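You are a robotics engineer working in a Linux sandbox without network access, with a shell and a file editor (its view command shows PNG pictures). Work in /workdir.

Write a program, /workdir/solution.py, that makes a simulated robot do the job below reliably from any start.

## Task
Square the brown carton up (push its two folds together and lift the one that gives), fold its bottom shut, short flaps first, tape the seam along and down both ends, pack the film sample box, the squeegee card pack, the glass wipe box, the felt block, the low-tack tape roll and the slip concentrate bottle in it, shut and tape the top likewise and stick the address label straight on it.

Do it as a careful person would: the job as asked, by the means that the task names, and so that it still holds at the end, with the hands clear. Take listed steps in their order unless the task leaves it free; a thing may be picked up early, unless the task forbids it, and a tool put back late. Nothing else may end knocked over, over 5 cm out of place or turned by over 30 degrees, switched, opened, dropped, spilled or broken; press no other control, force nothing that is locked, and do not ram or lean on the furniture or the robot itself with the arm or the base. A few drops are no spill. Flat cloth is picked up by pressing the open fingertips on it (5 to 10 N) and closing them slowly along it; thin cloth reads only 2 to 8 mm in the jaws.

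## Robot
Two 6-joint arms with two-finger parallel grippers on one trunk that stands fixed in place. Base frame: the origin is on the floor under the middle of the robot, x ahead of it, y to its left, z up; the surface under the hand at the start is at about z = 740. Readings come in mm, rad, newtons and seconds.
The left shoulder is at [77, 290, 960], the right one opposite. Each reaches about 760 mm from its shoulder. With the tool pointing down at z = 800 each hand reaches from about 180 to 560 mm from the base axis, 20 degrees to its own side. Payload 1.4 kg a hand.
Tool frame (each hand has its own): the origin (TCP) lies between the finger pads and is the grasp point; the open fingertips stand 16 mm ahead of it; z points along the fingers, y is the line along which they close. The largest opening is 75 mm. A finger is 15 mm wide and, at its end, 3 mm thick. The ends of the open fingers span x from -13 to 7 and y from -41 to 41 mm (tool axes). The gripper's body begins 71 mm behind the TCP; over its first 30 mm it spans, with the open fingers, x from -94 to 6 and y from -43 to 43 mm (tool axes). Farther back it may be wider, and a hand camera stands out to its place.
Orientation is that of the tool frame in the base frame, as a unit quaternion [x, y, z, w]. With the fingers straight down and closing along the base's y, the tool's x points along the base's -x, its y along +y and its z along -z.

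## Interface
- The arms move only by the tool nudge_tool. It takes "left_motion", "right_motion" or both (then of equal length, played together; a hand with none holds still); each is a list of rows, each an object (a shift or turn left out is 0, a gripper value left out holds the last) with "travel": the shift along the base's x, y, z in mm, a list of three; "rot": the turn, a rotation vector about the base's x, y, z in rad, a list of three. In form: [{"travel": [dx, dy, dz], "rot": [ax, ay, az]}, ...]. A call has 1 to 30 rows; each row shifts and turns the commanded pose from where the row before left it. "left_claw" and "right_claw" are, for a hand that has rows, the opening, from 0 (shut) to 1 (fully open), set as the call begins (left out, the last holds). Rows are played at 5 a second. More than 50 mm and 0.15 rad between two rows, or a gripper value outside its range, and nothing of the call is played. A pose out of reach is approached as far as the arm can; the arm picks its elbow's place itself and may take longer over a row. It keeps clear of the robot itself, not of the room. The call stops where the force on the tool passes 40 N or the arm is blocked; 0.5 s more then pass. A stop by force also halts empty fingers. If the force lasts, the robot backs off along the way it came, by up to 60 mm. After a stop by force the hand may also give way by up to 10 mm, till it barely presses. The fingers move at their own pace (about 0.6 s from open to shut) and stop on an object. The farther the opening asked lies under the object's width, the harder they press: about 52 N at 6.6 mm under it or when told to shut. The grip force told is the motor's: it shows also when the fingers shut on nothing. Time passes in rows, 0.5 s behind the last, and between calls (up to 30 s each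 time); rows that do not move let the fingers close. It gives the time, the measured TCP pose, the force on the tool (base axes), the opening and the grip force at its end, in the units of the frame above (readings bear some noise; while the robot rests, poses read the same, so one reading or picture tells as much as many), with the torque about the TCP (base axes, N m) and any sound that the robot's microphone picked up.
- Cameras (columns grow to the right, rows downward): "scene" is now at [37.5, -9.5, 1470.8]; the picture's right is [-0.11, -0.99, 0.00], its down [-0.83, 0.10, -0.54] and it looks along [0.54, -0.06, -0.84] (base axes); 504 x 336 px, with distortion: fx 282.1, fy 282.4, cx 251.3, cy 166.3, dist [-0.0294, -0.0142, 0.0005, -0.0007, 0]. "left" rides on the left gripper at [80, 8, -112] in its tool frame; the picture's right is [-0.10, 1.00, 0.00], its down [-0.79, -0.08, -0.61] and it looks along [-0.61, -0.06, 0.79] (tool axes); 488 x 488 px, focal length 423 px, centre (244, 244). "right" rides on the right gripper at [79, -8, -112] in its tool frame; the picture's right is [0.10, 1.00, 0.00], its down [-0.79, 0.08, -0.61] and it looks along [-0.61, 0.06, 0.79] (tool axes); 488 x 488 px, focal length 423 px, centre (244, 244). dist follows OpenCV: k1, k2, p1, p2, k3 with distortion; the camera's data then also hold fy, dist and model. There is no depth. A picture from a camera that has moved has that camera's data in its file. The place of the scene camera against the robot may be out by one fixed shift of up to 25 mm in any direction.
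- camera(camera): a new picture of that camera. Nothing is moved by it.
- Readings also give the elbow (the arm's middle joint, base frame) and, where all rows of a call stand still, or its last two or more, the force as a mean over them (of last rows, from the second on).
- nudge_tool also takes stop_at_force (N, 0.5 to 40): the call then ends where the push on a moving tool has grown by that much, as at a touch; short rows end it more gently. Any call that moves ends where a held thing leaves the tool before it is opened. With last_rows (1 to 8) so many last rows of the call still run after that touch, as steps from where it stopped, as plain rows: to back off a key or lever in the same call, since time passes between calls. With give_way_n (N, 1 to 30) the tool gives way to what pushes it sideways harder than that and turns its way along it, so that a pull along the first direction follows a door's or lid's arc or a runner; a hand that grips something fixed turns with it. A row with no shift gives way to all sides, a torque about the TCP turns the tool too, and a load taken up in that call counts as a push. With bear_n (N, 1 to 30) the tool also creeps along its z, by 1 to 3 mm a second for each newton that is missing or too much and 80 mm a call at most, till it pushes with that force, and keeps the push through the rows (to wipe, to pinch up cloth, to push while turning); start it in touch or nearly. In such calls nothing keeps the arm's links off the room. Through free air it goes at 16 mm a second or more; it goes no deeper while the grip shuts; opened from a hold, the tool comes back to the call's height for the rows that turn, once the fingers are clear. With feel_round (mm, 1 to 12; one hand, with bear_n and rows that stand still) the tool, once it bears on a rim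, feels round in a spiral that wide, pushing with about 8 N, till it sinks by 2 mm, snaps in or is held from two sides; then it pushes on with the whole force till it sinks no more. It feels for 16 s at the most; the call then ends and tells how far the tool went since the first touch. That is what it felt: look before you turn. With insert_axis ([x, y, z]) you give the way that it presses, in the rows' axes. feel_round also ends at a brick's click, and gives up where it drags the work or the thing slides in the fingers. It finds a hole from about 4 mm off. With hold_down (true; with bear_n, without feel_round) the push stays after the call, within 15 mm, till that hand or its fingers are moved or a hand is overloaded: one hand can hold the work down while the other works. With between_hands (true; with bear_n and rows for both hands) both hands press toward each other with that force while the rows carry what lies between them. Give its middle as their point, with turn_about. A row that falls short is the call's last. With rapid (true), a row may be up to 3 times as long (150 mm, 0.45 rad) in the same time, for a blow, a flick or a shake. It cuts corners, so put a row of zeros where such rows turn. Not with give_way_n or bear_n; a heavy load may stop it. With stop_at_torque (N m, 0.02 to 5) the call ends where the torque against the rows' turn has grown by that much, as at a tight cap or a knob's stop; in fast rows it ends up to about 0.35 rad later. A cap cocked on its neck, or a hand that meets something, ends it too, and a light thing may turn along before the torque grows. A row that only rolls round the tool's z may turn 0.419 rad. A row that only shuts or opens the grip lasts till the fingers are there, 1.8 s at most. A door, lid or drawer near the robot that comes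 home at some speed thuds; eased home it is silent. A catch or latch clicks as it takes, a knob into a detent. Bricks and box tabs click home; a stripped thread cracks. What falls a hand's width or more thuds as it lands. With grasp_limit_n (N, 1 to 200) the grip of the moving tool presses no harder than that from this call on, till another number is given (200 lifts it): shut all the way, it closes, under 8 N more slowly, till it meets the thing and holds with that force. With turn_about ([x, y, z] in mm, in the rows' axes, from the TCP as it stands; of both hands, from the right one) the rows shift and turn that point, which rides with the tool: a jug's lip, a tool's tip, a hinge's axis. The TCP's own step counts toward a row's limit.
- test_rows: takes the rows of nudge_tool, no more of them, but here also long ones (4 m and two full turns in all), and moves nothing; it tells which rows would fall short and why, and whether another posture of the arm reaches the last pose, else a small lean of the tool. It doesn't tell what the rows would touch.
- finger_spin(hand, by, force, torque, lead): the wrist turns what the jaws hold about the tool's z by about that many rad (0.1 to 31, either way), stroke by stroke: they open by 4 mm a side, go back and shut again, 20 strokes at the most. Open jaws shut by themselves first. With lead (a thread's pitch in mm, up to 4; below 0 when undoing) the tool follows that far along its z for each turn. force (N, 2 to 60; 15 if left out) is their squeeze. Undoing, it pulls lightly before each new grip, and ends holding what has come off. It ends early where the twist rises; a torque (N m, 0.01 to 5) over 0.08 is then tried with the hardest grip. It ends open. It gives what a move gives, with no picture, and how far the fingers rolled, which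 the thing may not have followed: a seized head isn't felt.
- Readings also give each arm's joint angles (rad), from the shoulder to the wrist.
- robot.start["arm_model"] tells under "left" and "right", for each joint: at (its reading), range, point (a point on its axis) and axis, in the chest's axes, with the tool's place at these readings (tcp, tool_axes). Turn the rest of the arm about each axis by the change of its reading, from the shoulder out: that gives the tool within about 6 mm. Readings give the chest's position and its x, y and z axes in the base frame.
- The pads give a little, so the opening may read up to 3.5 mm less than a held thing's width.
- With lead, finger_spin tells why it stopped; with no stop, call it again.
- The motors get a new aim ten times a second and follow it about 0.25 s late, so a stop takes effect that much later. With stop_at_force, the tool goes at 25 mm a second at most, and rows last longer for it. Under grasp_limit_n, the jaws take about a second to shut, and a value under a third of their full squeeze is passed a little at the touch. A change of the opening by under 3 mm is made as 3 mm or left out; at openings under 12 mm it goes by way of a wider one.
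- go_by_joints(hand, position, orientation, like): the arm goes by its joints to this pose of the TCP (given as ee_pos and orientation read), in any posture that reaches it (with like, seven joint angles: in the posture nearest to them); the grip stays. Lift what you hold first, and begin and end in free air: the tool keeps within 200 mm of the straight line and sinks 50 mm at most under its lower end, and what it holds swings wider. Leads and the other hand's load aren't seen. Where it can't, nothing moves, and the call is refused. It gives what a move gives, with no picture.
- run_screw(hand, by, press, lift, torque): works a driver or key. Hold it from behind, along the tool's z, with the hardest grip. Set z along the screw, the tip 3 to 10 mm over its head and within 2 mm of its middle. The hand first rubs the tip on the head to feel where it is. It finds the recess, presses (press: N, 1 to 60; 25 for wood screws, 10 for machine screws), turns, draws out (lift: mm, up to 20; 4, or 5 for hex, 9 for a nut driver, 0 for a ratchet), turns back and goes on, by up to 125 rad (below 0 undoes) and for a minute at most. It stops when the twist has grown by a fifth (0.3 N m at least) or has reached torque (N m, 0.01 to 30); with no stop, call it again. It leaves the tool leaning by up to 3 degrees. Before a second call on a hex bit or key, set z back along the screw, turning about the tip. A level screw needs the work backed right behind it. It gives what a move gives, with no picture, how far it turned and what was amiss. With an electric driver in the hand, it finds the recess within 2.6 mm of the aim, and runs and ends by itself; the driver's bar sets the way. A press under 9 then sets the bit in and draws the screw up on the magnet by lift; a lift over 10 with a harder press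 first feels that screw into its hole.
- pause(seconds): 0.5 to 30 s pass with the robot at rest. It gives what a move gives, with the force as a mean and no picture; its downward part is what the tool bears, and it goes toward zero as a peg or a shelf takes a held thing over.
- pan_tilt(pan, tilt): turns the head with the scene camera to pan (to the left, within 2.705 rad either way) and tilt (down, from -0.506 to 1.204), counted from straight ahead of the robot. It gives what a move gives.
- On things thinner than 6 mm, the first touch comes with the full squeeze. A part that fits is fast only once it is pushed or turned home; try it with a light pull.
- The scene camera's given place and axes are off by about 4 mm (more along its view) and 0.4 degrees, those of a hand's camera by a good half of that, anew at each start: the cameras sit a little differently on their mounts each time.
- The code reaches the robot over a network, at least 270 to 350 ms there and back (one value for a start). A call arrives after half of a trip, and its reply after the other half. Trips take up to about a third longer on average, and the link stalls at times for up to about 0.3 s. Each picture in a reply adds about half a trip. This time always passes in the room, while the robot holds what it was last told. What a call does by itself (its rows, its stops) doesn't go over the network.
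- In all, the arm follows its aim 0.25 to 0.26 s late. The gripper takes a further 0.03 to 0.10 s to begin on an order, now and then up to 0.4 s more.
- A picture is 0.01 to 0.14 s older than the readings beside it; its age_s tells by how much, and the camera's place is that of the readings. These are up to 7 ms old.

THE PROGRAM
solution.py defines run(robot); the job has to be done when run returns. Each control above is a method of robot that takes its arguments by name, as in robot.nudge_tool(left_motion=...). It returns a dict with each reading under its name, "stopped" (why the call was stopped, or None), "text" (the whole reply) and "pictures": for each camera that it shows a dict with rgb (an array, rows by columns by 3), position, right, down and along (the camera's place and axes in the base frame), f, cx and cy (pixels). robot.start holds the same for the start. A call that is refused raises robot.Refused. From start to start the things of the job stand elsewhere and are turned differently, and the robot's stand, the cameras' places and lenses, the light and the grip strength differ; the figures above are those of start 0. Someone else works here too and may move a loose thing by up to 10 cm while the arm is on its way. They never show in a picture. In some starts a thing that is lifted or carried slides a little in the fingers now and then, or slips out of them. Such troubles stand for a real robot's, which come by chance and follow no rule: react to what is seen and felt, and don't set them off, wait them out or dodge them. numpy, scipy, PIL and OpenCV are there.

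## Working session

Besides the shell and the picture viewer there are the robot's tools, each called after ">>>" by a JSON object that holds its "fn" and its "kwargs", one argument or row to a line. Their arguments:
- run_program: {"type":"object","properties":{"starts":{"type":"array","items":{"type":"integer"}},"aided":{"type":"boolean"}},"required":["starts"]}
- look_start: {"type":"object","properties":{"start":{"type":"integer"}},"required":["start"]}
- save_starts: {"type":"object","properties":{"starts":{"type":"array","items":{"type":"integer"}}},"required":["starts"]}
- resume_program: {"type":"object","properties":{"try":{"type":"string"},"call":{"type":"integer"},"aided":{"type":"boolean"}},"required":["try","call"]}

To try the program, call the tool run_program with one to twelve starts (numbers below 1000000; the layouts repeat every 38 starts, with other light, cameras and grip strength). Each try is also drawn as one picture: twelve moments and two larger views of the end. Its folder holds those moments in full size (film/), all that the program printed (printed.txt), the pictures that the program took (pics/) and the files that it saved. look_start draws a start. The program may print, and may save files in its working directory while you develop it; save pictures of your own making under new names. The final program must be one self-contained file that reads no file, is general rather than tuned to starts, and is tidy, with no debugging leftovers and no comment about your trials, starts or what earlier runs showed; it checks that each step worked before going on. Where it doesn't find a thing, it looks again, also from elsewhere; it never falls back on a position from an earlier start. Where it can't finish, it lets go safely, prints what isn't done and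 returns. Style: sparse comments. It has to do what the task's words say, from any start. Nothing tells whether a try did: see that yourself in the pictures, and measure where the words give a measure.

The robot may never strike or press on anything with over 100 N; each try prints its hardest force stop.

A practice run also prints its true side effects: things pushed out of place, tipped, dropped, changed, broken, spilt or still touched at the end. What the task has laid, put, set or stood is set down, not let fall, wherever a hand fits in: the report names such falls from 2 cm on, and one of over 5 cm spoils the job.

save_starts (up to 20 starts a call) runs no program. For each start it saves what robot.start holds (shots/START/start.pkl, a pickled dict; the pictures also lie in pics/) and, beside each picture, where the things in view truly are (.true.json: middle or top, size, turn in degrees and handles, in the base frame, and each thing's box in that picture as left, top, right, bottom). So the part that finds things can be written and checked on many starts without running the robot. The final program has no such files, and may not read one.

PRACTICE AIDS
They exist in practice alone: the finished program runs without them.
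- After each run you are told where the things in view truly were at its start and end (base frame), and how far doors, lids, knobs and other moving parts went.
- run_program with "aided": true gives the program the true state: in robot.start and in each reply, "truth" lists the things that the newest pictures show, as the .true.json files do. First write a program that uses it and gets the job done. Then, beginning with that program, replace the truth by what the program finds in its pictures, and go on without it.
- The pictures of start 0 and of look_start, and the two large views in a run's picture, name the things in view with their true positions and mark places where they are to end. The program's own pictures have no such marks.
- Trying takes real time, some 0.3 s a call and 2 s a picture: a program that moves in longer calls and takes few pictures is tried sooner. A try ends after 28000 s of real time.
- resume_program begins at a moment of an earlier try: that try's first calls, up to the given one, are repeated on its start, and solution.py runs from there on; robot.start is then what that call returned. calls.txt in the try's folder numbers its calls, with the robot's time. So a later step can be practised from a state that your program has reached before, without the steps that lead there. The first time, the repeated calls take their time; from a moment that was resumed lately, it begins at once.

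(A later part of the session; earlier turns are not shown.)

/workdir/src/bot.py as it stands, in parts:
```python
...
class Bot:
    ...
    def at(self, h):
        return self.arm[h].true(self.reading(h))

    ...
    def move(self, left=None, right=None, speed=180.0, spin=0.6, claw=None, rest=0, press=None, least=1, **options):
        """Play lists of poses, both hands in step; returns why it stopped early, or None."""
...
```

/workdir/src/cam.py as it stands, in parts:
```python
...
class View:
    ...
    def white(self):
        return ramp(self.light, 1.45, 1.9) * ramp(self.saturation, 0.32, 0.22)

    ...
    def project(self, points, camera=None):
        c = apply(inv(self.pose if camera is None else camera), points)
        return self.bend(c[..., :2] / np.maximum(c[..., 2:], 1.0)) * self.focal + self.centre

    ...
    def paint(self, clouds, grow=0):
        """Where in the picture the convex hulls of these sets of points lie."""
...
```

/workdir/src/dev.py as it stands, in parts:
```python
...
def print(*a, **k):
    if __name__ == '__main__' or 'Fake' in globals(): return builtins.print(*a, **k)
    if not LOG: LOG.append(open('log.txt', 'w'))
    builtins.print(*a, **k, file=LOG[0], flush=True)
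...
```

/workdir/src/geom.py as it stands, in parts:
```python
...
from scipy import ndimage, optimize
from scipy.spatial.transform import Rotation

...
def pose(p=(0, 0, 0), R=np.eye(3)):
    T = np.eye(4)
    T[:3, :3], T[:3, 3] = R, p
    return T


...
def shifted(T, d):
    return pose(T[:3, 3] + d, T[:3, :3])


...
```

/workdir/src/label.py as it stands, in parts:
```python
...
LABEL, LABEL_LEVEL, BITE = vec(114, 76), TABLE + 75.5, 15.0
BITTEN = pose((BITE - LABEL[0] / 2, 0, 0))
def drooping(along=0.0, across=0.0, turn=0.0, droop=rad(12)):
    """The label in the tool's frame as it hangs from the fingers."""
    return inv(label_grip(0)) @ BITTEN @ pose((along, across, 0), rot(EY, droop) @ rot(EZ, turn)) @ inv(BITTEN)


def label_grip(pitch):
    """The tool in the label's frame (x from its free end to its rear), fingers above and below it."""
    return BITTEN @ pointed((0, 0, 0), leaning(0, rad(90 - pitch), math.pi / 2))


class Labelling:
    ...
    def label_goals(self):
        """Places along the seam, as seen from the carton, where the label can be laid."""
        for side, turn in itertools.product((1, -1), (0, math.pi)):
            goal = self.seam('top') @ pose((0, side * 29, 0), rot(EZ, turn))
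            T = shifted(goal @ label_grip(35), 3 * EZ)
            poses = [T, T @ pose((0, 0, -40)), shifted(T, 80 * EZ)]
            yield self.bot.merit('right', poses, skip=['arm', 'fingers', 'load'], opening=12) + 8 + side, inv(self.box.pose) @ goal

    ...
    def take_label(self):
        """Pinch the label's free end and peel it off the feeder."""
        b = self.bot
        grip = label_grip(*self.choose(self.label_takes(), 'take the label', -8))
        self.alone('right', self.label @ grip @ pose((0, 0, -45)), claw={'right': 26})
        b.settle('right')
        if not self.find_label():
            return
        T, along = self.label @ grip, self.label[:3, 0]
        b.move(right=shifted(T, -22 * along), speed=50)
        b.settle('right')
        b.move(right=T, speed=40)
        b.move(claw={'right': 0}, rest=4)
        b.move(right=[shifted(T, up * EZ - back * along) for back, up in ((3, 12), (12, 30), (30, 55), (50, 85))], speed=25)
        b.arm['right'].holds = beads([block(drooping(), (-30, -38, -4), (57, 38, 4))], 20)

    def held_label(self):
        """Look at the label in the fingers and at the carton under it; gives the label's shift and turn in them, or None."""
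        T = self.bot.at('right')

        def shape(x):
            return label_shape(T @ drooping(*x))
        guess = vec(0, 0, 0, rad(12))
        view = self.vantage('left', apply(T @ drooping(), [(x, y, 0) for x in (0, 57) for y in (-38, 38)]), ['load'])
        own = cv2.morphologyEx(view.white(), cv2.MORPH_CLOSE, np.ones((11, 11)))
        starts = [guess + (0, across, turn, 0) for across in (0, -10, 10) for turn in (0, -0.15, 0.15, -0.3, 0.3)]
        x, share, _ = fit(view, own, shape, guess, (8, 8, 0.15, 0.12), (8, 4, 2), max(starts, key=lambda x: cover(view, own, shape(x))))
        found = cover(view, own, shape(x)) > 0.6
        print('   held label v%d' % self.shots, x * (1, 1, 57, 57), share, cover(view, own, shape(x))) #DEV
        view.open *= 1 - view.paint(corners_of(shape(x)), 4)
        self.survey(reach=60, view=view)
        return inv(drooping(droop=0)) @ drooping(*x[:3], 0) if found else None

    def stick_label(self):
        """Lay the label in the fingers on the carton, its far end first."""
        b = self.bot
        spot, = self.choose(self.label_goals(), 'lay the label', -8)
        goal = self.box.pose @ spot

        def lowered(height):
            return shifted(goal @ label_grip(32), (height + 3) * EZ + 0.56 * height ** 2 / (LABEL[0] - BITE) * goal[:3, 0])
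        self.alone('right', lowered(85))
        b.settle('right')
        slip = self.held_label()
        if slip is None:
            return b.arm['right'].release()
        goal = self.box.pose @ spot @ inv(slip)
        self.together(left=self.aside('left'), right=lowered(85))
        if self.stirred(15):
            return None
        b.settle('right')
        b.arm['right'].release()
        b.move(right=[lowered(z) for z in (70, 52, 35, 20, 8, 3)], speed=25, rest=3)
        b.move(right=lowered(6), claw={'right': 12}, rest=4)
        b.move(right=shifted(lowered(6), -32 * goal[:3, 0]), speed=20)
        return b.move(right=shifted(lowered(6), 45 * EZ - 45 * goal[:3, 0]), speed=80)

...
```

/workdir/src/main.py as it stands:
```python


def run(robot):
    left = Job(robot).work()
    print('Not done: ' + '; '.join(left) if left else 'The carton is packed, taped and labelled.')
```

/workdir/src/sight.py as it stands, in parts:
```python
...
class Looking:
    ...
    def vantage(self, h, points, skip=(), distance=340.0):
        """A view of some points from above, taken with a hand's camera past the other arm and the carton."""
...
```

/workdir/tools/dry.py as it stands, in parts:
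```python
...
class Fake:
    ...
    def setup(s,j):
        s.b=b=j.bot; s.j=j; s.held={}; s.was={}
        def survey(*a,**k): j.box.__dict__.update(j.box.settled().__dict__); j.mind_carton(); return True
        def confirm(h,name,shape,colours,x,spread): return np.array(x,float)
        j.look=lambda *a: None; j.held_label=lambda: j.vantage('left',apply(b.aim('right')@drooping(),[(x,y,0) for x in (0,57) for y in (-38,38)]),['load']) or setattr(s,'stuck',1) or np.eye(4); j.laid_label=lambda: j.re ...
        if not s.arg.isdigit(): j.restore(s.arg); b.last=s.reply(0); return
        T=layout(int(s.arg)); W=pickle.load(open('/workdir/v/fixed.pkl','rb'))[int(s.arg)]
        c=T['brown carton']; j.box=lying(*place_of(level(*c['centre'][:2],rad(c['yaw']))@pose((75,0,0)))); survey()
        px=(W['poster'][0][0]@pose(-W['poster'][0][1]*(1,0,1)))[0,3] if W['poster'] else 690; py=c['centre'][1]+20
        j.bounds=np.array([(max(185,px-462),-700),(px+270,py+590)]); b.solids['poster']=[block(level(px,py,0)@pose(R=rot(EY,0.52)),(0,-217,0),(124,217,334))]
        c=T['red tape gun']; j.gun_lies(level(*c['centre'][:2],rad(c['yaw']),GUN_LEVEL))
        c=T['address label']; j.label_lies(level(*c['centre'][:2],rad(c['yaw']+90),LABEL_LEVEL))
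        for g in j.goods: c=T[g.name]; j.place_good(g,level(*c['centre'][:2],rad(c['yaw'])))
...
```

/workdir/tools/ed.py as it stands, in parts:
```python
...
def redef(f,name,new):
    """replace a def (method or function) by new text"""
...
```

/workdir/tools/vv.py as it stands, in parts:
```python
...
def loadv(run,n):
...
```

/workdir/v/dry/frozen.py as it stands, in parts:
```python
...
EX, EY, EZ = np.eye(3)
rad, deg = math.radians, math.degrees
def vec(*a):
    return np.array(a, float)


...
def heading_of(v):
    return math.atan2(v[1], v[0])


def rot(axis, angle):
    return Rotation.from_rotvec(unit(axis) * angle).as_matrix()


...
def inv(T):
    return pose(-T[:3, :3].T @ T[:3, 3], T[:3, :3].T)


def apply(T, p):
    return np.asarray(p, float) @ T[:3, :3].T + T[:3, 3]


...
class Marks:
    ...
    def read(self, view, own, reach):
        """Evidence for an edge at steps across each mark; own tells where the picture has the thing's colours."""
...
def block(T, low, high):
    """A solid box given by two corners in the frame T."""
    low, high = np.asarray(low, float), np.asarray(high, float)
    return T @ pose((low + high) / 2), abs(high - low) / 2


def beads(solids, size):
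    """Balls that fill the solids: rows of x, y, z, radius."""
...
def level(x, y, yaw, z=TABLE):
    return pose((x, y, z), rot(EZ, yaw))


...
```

```bash
cd /workdir && cat > /tmp/t2.py <<'E'
import sys; sys.argv=['x']
exec(open('/workdir/tools/vv.py').read().split("if __name__")[0]); print=builtins.print
from scipy.optimize import least_squares
def hanging(along, across, turn, droop):
    u=np.linspace(-BITE,LABEL[0]-BITE,13)
    u,v=np.r_[u,u,[u[-1]]*7], np.r_[[-1]*13,[1]*13,np.linspace(-1,1,9)[1:-1]]*LABEL[1]/2
    x,y,_=(np.c_[u,v,0*u]@rot(EZ,turn).T+(along,across,0)).T
    t=np.clip(x,0,None)/(LABEL[0]-BITE)
    sag=droop*(LABEL[0]-BITE)*t*t*(6-4*t+t*t)/3
    return apply(inv(label_grip(0))@BITTEN,np.c_[x-0.55*sag**2/np.maximum(x,1),y,-sag])
ims=[]
for r,n in ((65,6),(68,8),(74,14)):
    v=loadv(r,n); T=v.d['at']['right']
    own=cv2.morphologyEx(v.white(), cv2.MORPH_CLOSE, np.ones((11, 11)))>0.5
    own=ndimage.binary_fill_holes(own)
    depth=(ndimage.distance_transform_edt(~own)-ndimage.distance_transform_edt(own)).astype(np.float32)
    def miss(x):
        p=v.project(apply(T,hanging(*x[:4]))+x[4:]); p=np.clip(p,0,v.size-1)
        d=ndimage.map_coordinates(depth,p.T[::-1],order=1)*ndimage.map_coordinates(v.open,p.T[::-1],order=1)
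        return np.r_[d,(x-g)/(5,5,0.12,0.15,2,2,2)]
    g=vec(0,0,0,0.22,0,0,0)
    f=least_squares(miss,g,loss='soft_l1',x_scale=(5,5,.1,.1,2,2,2),diff_step=None)
    x=f.x; print(r,np.round(x*(1,1,57.3,57.3,1,1,1),1),round(f.cost,1), v.d['truth'].get('address label',{}).get('yaw'), round(deg(heading_of((T@inv(label_grip(0)))[:3,0])),1))
    im=v.rgb.astype(np.uint8).copy()
    for p in v.project(apply(T,hanging(*x[:4]))+x[4:]): cv2.circle(im,tuple(int(round(a)) for a in p),2,(0,255,0),-1)
    for p in v.project(apply(T,hanging(*g[:4]))): cv2.circle(im,tuple(int(round(a)) for a in p),1,(255,0,0),-1)
    ims.append(im[40:300,130:400])
cv2.imwrite('/workdir/v/a.png',cv2.resize(np.hstack(ims),None,fx=1.4,fy=1.4)[...,::-1])
E
python3 /tmp/t2.py; grep "label at" runs/06[58]*/log.txt
```

```text
65 [-1.5 -0.6  0.4  9.1 -0.6 -0.1  0.8] 9.2 -124.0 -34.1
68 [ 0.1  0.2 -0.6  8.1 -0.1 -0.   0.1] 19.9 -121.0 -30.5
74 [ 0.4  1.4  0.4  9.   0.1  0.2 -1. ] 11.1 -130.0 -40.8
runs/068_start15/log.txt:   label at [-0.6 27.   0. ] 1.6404172936650994
```

View /workdir/v/a.png

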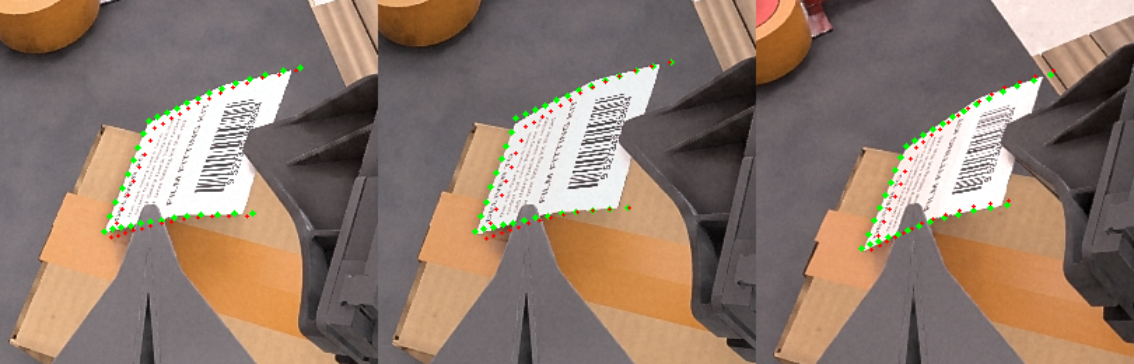

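```bash
cd /workdir && head -16 src/geom.py; grep -n "drooping" src/*.py tools/dry.py | cut -c1-60; tools/e <<'E'
redef('label','drooping','''
def hanging(along=0.0, across=0.0, turn=0.0, droop=0.16):
    """Points round the label's edge in the tool's frame, as it hangs from the fingers."""
    free = LABEL[0] - BITE
    edge = [(x, y, 0) for x in np.linspace(0, free, 12) for y in (-38, 38)] + [(free, y, 0) for y in range(-30, 31, 10)]
    x, y, _ = apply(level(along, across, turn, 0), edge).T
    t = np.clip(x / free, 1e-3, None)
    sag = droop * t * t * (6 - 4 * t + t * t) / 3
    return apply(inv(label_grip(0)) @ BITTEN, np.c_[x - 0.55 * free * sag ** 2 / t, y, -free * sag])
''')
sub('label',"b.arm['right'].holds = beads([block(drooping(), (-30, -38, -4), (57, 38, 4))], 20)","b.arm['right'].holds = np.c_[hanging(), np.full(len(hanging()), 12)]")
redef('label','held_label','''
def held_label(self):
    """Look at the label in the fingers and at the carton under it; gives the label's shift and turn in them, or None."""
    T = self.bot.at('right')
    view = self.vantage('left', apply(T, hanging()[[8, 9, 22, 23]]), ['load'])
    own = ndimage.binary_fill_holes(cv2.morphologyEx(view.white(), cv2.MORPH_CLOSE, np.ones((11, 11))) > 0.5)
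    depth = ndimage.distance_transform_edt(~own) - ndimage.distance_transform_edt(own)
    guess, spread = vec(0, 0, 0, 0.16, 0, 0, 0), vec(5, 5, 0.12, 0.15, 2, 2, 2)

    def edge(x):
        return apply(T, hanging(*x[:4])) + x[4:]

    def miss(x):
        off, shown = (ndimage.map_coordinates(image, view.project(edge(x)).T[::-1], order=1, mode='nearest') for image in (depth, view.open))
        return np.r_[off * shown, (x - guess) / spread]
    fits = [least_squares(miss, guess + np.r_[0, 0, turn, 0, 0, 0, 0], loss='soft_l1', x_scale=spread, max_nfev=30) for turn in (0, -0.25, 0.25)]
    x = min(fits, key=lambda f: f.cost).x
    patch = view.paint([edge(x)])
    found = (patch * own * view.open).sum() > 0.5 * (patch * view.open).sum()
    print('   held label v%d' % self.shots, x[:4] * (1, 1, 57, 57), (patch * own * view.open).sum() / (patch * view.open).sum(), [round(f.cost) for f in fits]) #DEV
    view.open *= 1 - view.paint([edge(x)], 6)
    self.survey(reach=60, view=view)
    return BITTEN @ level(*x[:3], 0) @ inv(BITTEN) if found else None
''')
sub('label',"poses = [T, T @ pose((0, 0, -40)), shifted(T, 80 * EZ)]","poses = [T, shifted(T, -35 * goal[:3, 0]), shifted(T, 80 * EZ)]")
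sub('label',"return b.move(right=shifted(lowered(6), 45 * EZ - 45 * goal[:3, 0]), speed=80)","return b.move(right=shifted(lowered(6), 45 * EZ - 30 * goal[:3, 0]), speed=80)")
sub('geom',"from scipy.spatial","from scipy.optimize import least_squares\nfrom scipy.spatial")
E
sed -i "s/apply(b.aim('right')@drooping(),\[(x,y,0) for x in (0,57) for y in (-38,38)\])/apply(b.aim('right'),hanging()[[8,9,22,23]])/" tools/dry.py; grep -n "def level" -A3 src/*.py; python3 tools/dry.py runs/074_start42/ck_*put-the-tape* | tail -8 | cut -c1-150
```

```text
import collections
import contextlib
import itertools
import math
import re
import numpy as np
import cv2
from scipy import ndimage, optimize
from scipy.spatial.transform import Rotation

SIDES = ('left', 'right')
SIGN = {'left': 1.0, 'right': -1.0}
OTHER = {'left': 'right', 'right': 'left'}
TABLE = 740.0
EX, EY, EZ = np.eye(3)
rad, deg = math.radians, math.degrees
src/label.py:9:def drooping(along=0.0, across=0.0, turn=0.0,
src/label.py:67:        b.arm['right'].holds = beads([block(
src/label.py:74:            return label_shape(T @ drooping(
src/label.py:76:        view = self.vantage('left', apply(T 
src/label.py:84:        return inv(drooping(droop=0)) @ droo
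tools/dry.py:24:        j.look=lambda *a: None; j.held_label
src/shapes.py:76:def level(x, y, yaw, z=TABLE):
src/shapes.py-77-    return pose((x, y, z), rot(EZ, yaw))
src/shapes.py-78-
src/shapes.py-79-
   choose take the label [25.0, 30]
   choose lay the label [19.3]
   choose look from close by [21.4, 3685]
   choose press the label on [24.0, 'right', 180, 10]
   label at [ 0. 29.  0.] 0.0
CK address label 85s cpu 2
CK clear the hands 88s cpu 2
dry: 42 calls, 88 s sim, 1.7 s cpu
```

```bash
cd /workdir && ls && cat src/ORDER && wc -l src/*.py && cat exp/full.py && cat tools/mk.sh && cat tools/final.sh
```

```text
__pycache__
bak
ck
exp
pics
runs
shots
solution.py
src
start0
tools
v
src/geom.py src/cam.py src/see.py src/room.py src/bot.py src/shapes.py src/fold.py src/square.py src/tape.py src/turn.py src/pack.py src/label.py src/find.py src/sight.py src/plan.py src/job.py
    29 src/base0.py
   336 src/bot.py
    89 src/cam.py
   226 src/dev.py
   179 src/find.py
   252 src/fold.py
   139 src/geom.py
   193 src/job.py
   162 src/label.py
     5 src/main.py
   275 src/pack.py
   120 src/plan.py
   129 src/room.py
   186 src/see.py
    81 src/shapes.py
   317 src/sight.py
   170 src/square.py
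   256 src/tape.py
    89 src/turn.py
  3233 total
UNTIL=None
def run(robot):
    j=DevJob(robot); j.until=getattr(robot,'until',None) if j.fake else UNTIL
    if j.done: patch(j)
    try:
        left=j.work()
        if not j.fake: builtins.print('left:',left[:2]); after(j)
    except Exception as e:
        if j.fake: raise
        builtins.print('FAILED after', j.done[-1:], repr(e)[:100])
#!/bin/bash
# mk.sh exp.py : dev build
cd /workdir; cat $(cat src/ORDER) src/dev.py exp/patch.py "$@" > solution.py; python3 -m py_compile solution.py
#!/bin/bash
# builds the self-contained program
cd /workdir; cat $(cat src/ORDER) src/main.py | grep -v '#DEV' > solution.py
python3 -m pyflakes solution.py 2>/dev/null; python3 -c "import ast;ast.parse(open('/workdir/solution.py').read())"; wc -l solution.py
```

```bash
cd /workdir && tools/mk.sh exp/full.py && cat src/job.py && cat exp/patch.py && cat src/main.py
```

```text
# ---------------------------------------------------------------- the job

class Job(Looking, Planning, Squaring, Folding, Taping, Turning, Packing, Labelling):
    def __init__(self, robot):
        self.bot = Bot(robot)
        self.scene_error = np.zeros(6)
        self.goods, self.gun_grip = all_goods(), WORK_GRIP
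        self.box = self.gun = self.gun_home = self.label = self.bounds = None
        self.taped, self.done, self.doubts = set(), [], []
        self.tried, self.attempt = collections.Counter(), 0

    def retire(self):
        b = self.bot
        away = {h: self.aside(h) for h in SIDES if norm(b.aim(h)[:3, 3] - self.aside(h)[:3, 3]) > 40}
        if away:
            self.together(**away)
            for h in away:
                b.rebase(h)

    def stirred(self, by=7.0):
        """Look whether the carton has been moved."""
        before = self.box.moved(self.box.pose)
        if not self.survey():
            self.take_stock()
            return True
        if abs(twist(inv(before.pose) @ self.box.pose) * (1, 1, 1, 120, 120, 120)).max() > by:
            return True
        self.box.__dict__.update(before.__dict__)
        self.mind_carton()
        return False

    def begin(self):
        b = self.bot
        b.solids['unknown'] = [block(np.eye(4), (200, -800, 700), (900, 800, 815))]
        b.solids['poster'] = [block(np.eye(4), (600, -450, TABLE), (950, 450, 1010))]
        b.last = b.robot.pan_tilt(pan=0.0, tilt=1.0)
        b.travel(left=self.aside('left'), right=self.aside('right'), claw={'left': 75, 'right': 75})
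        view = self.look('scene')
        self.bounds = table_bounds(view)
        b.solids['poster'] = spot_poster(view, self.bounds) or b.solids['poster']
        self.find_flat()
        self.calibrate()
        for name in self.take_stock():
            self.seek(name, vec(450, -400 if name in ('gun', 'label') else 250))
        del b.solids['unknown']

    def upper_end(self):
        return next((end for end in END if END[end] * self.box.pose[2, 2] > 0.7), None)

    def square_up(self):
        squeezes = itertools.chain((23, 27), itertools.repeat(30))
        for _ in range(12):
            shear = deg(self.box.shear)
            if shear > 79:
                return
            if shear > 26:
                self.set_square(140)
                continue
            if shear < 10 and norm(self.flat_change(self.flat_goal) * (1, 1, 150)) > 20:
                self.flat_goal = self.flat_spot()
            if shear < 10 and norm(self.flat_change(self.flat_goal) * (1, 1, 150)) > 20:
                self.slide_flat(self.flat_goal)
            else:
                self.open_flat(next(squeezes) if shear < 10 else 14)
        raise Trouble('the carton does not stay square')

    def set_up(self, end, spot):
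        """Get the carton to stand on a spot with one end up."""
        for _ in range(8):
            if self.upper_end() == end:
                return
            if self.upper_end():
                self.lay_down()
            else:
                self.stand_up(end, spot)
        raise Trouble('could not stand the carton up')

    def bring(self, spot, within=20):
        for _ in range(4):
            change = spot - place_of(self.box.pose)
            change[2] = wrap(change[2], math.pi)
            if norm(change * (1, 1, 200)) < within:
                return
            self.move_box(shifted(turned(self.box.pose, EZ, change[2]), (*change[:2], 0)))

    def shut(self, end):
        """Fold the short flaps, then the long ones, so far that they stay in that order."""
        box = self.box
        for _ in range(14):
            self.inspect()
            self.ck('shut ' + end) #DEV
            angle = {wall: deg(box.flaps[wall, end]) for wall in RIM}
            braced = self.taped or max(angle[wall] for wall in SHORT) > 35
            self.bring(self.tape_spot, 35 if braced else 90)
            near, far = sorted(SHORT, key=lambda w: -box.crease(w, end)[1, 3])
            first, second = sorted(LONG, key=lambda w: box.crease(w, end)[0, 3])
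            if min(angle[first], angle[second]) > 35:
                return
            if angle[first] < 35 and angle[far] < 35:
                self.fold_short(far, end, 2)
            elif angle[first] < 35 and angle[far] < 72:
                self.break_crease(far, end, 30 if end == 'top' else 36, 22, 15)
            elif angle[first] < 35 and angle[near] < 35:
                self.fold_short(near, end, 5)
            else:
                self.fold_long(end, near, first, second)
        raise Trouble('the %s flaps do not stay folded' % end)

    def seal(self, end):
        if not self.attempt or self.tape_shown(end)[0] <= 0.4:
            self.shut(end)
        self.bring(self.tape_spot, 25)
        self.take_gun()
        self.ck('gun ' + end) #DEV
        self.tape(end)
        self.lay_gun(self.gun, self.gun_grip)
        along, down = self.tape_shown(end)
        if along < 0.9 or down < 25:
            raise Trouble('the tape does not lie along the whole seam and down the end')
        self.taped.add(end)
        self.mind_carton()

    def steps(self):
        yield 'look round', self.begin
        yield 'plan the work', self.choose_spots
        yield 'make room', self.clear_table
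        yield 'square the carton up', self.square_up
        yield 'stand it bottom up', lambda: self.set_up('bottom', self.tape_spot)
        yield 'fold and tape the bottom', lambda: self.seal('bottom')
        yield 'turn it over', lambda: self.set_up('top', self.pack_spot)
        for good in self.goods:
            yield good.name, lambda good=good: self.pack(good)
        yield 'move it to be taped', lambda: self.bring(self.tape_spot)
        yield 'fold and tape the top', lambda: self.seal('top')
        yield 'put the tape gun back', self.return_gun
        yield 'address label', self.put_label
        yield 'clear the hands', self.retire

    def back_off(self, h):
        b, T = self.bot, self.bot.aim(h)
        outward = unit((T[:3, 3] - self.box.pose[:3, 3]) * (1, 1, 0)) if self.box else -EX
        ways = [shifted(T, up * EZ - back * T[:3, 2] + out * outward) for up, back, out in ((45, 25, 0), (60, 0, 0), (15, 50, 0), (25, 0, 45), (0, 0, 0))]
        b.move(**{h: max(ways, key=lambda U: b.merit(h, [U]) + b.merit(h, [blend(T, U, 0.3)]))}, speed=70)

    def hands_off(self):
        """Stop pushing, back off a little and set down whatever is held."""
        b = self.bot
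        with contextlib.suppress(Trouble):
            b.move(**{h: b.at(h) if b.merit(h, [b.at(h)]) > -100 else b.aim(h) for h in SIDES}, press={h: np.zeros(3) for h in SIDES}, least=4)
        for h, arm in b.arm.items():
            arm.contact = TIP
            with contextlib.suppress(Trouble):
                self.back_off(h)
            if arm.taken:
                T, opening = arm.taken
                with contextlib.suppress(Trouble):
                    b.travel(**{h: shifted(T, 40 * EZ)}, speed=160)
                with contextlib.suppress(Trouble):
                    b.move(**{h: [shifted(T, 40 * EZ), T]}, speed=50)
                arm.release()
                b.move(claw={h: opening}, rest=2)
                self.back_off(h)

    def recover(self):
        self.hands_off()
        self.take_stock() if self.done else self.retire()

    def work(self):
        """Do the steps in turn, each in several attempts if need be; gives the names of those not done."""
        for name, step in self.steps():
            if name in self.done: continue #DEV
            for self.attempt in range(6):
                try:
                    if self.attempt:
                        self.recover()
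                    step()
                except Exception as why:
                    print('%s: %s' % (name, why))
                    self.troubled(name, why, self.attempt) #DEV
                else:
                    self.done.append(name)
                    self.tried.clear()
                    self.ck(name) #DEV
                    break
            if name not in self.done:
                    self.hands_off()
                    self.retire()
                break
            if name == self.until: break #DEV
        return [name for name, _ in self.steps() if name not in self.done]
def patch(j): pass
def after(j): pass


def run(robot):
    left = Job(robot).work()
    print('Not done: ' + '; '.join(left) if left else 'The carton is packed, taped and labelled.')
```

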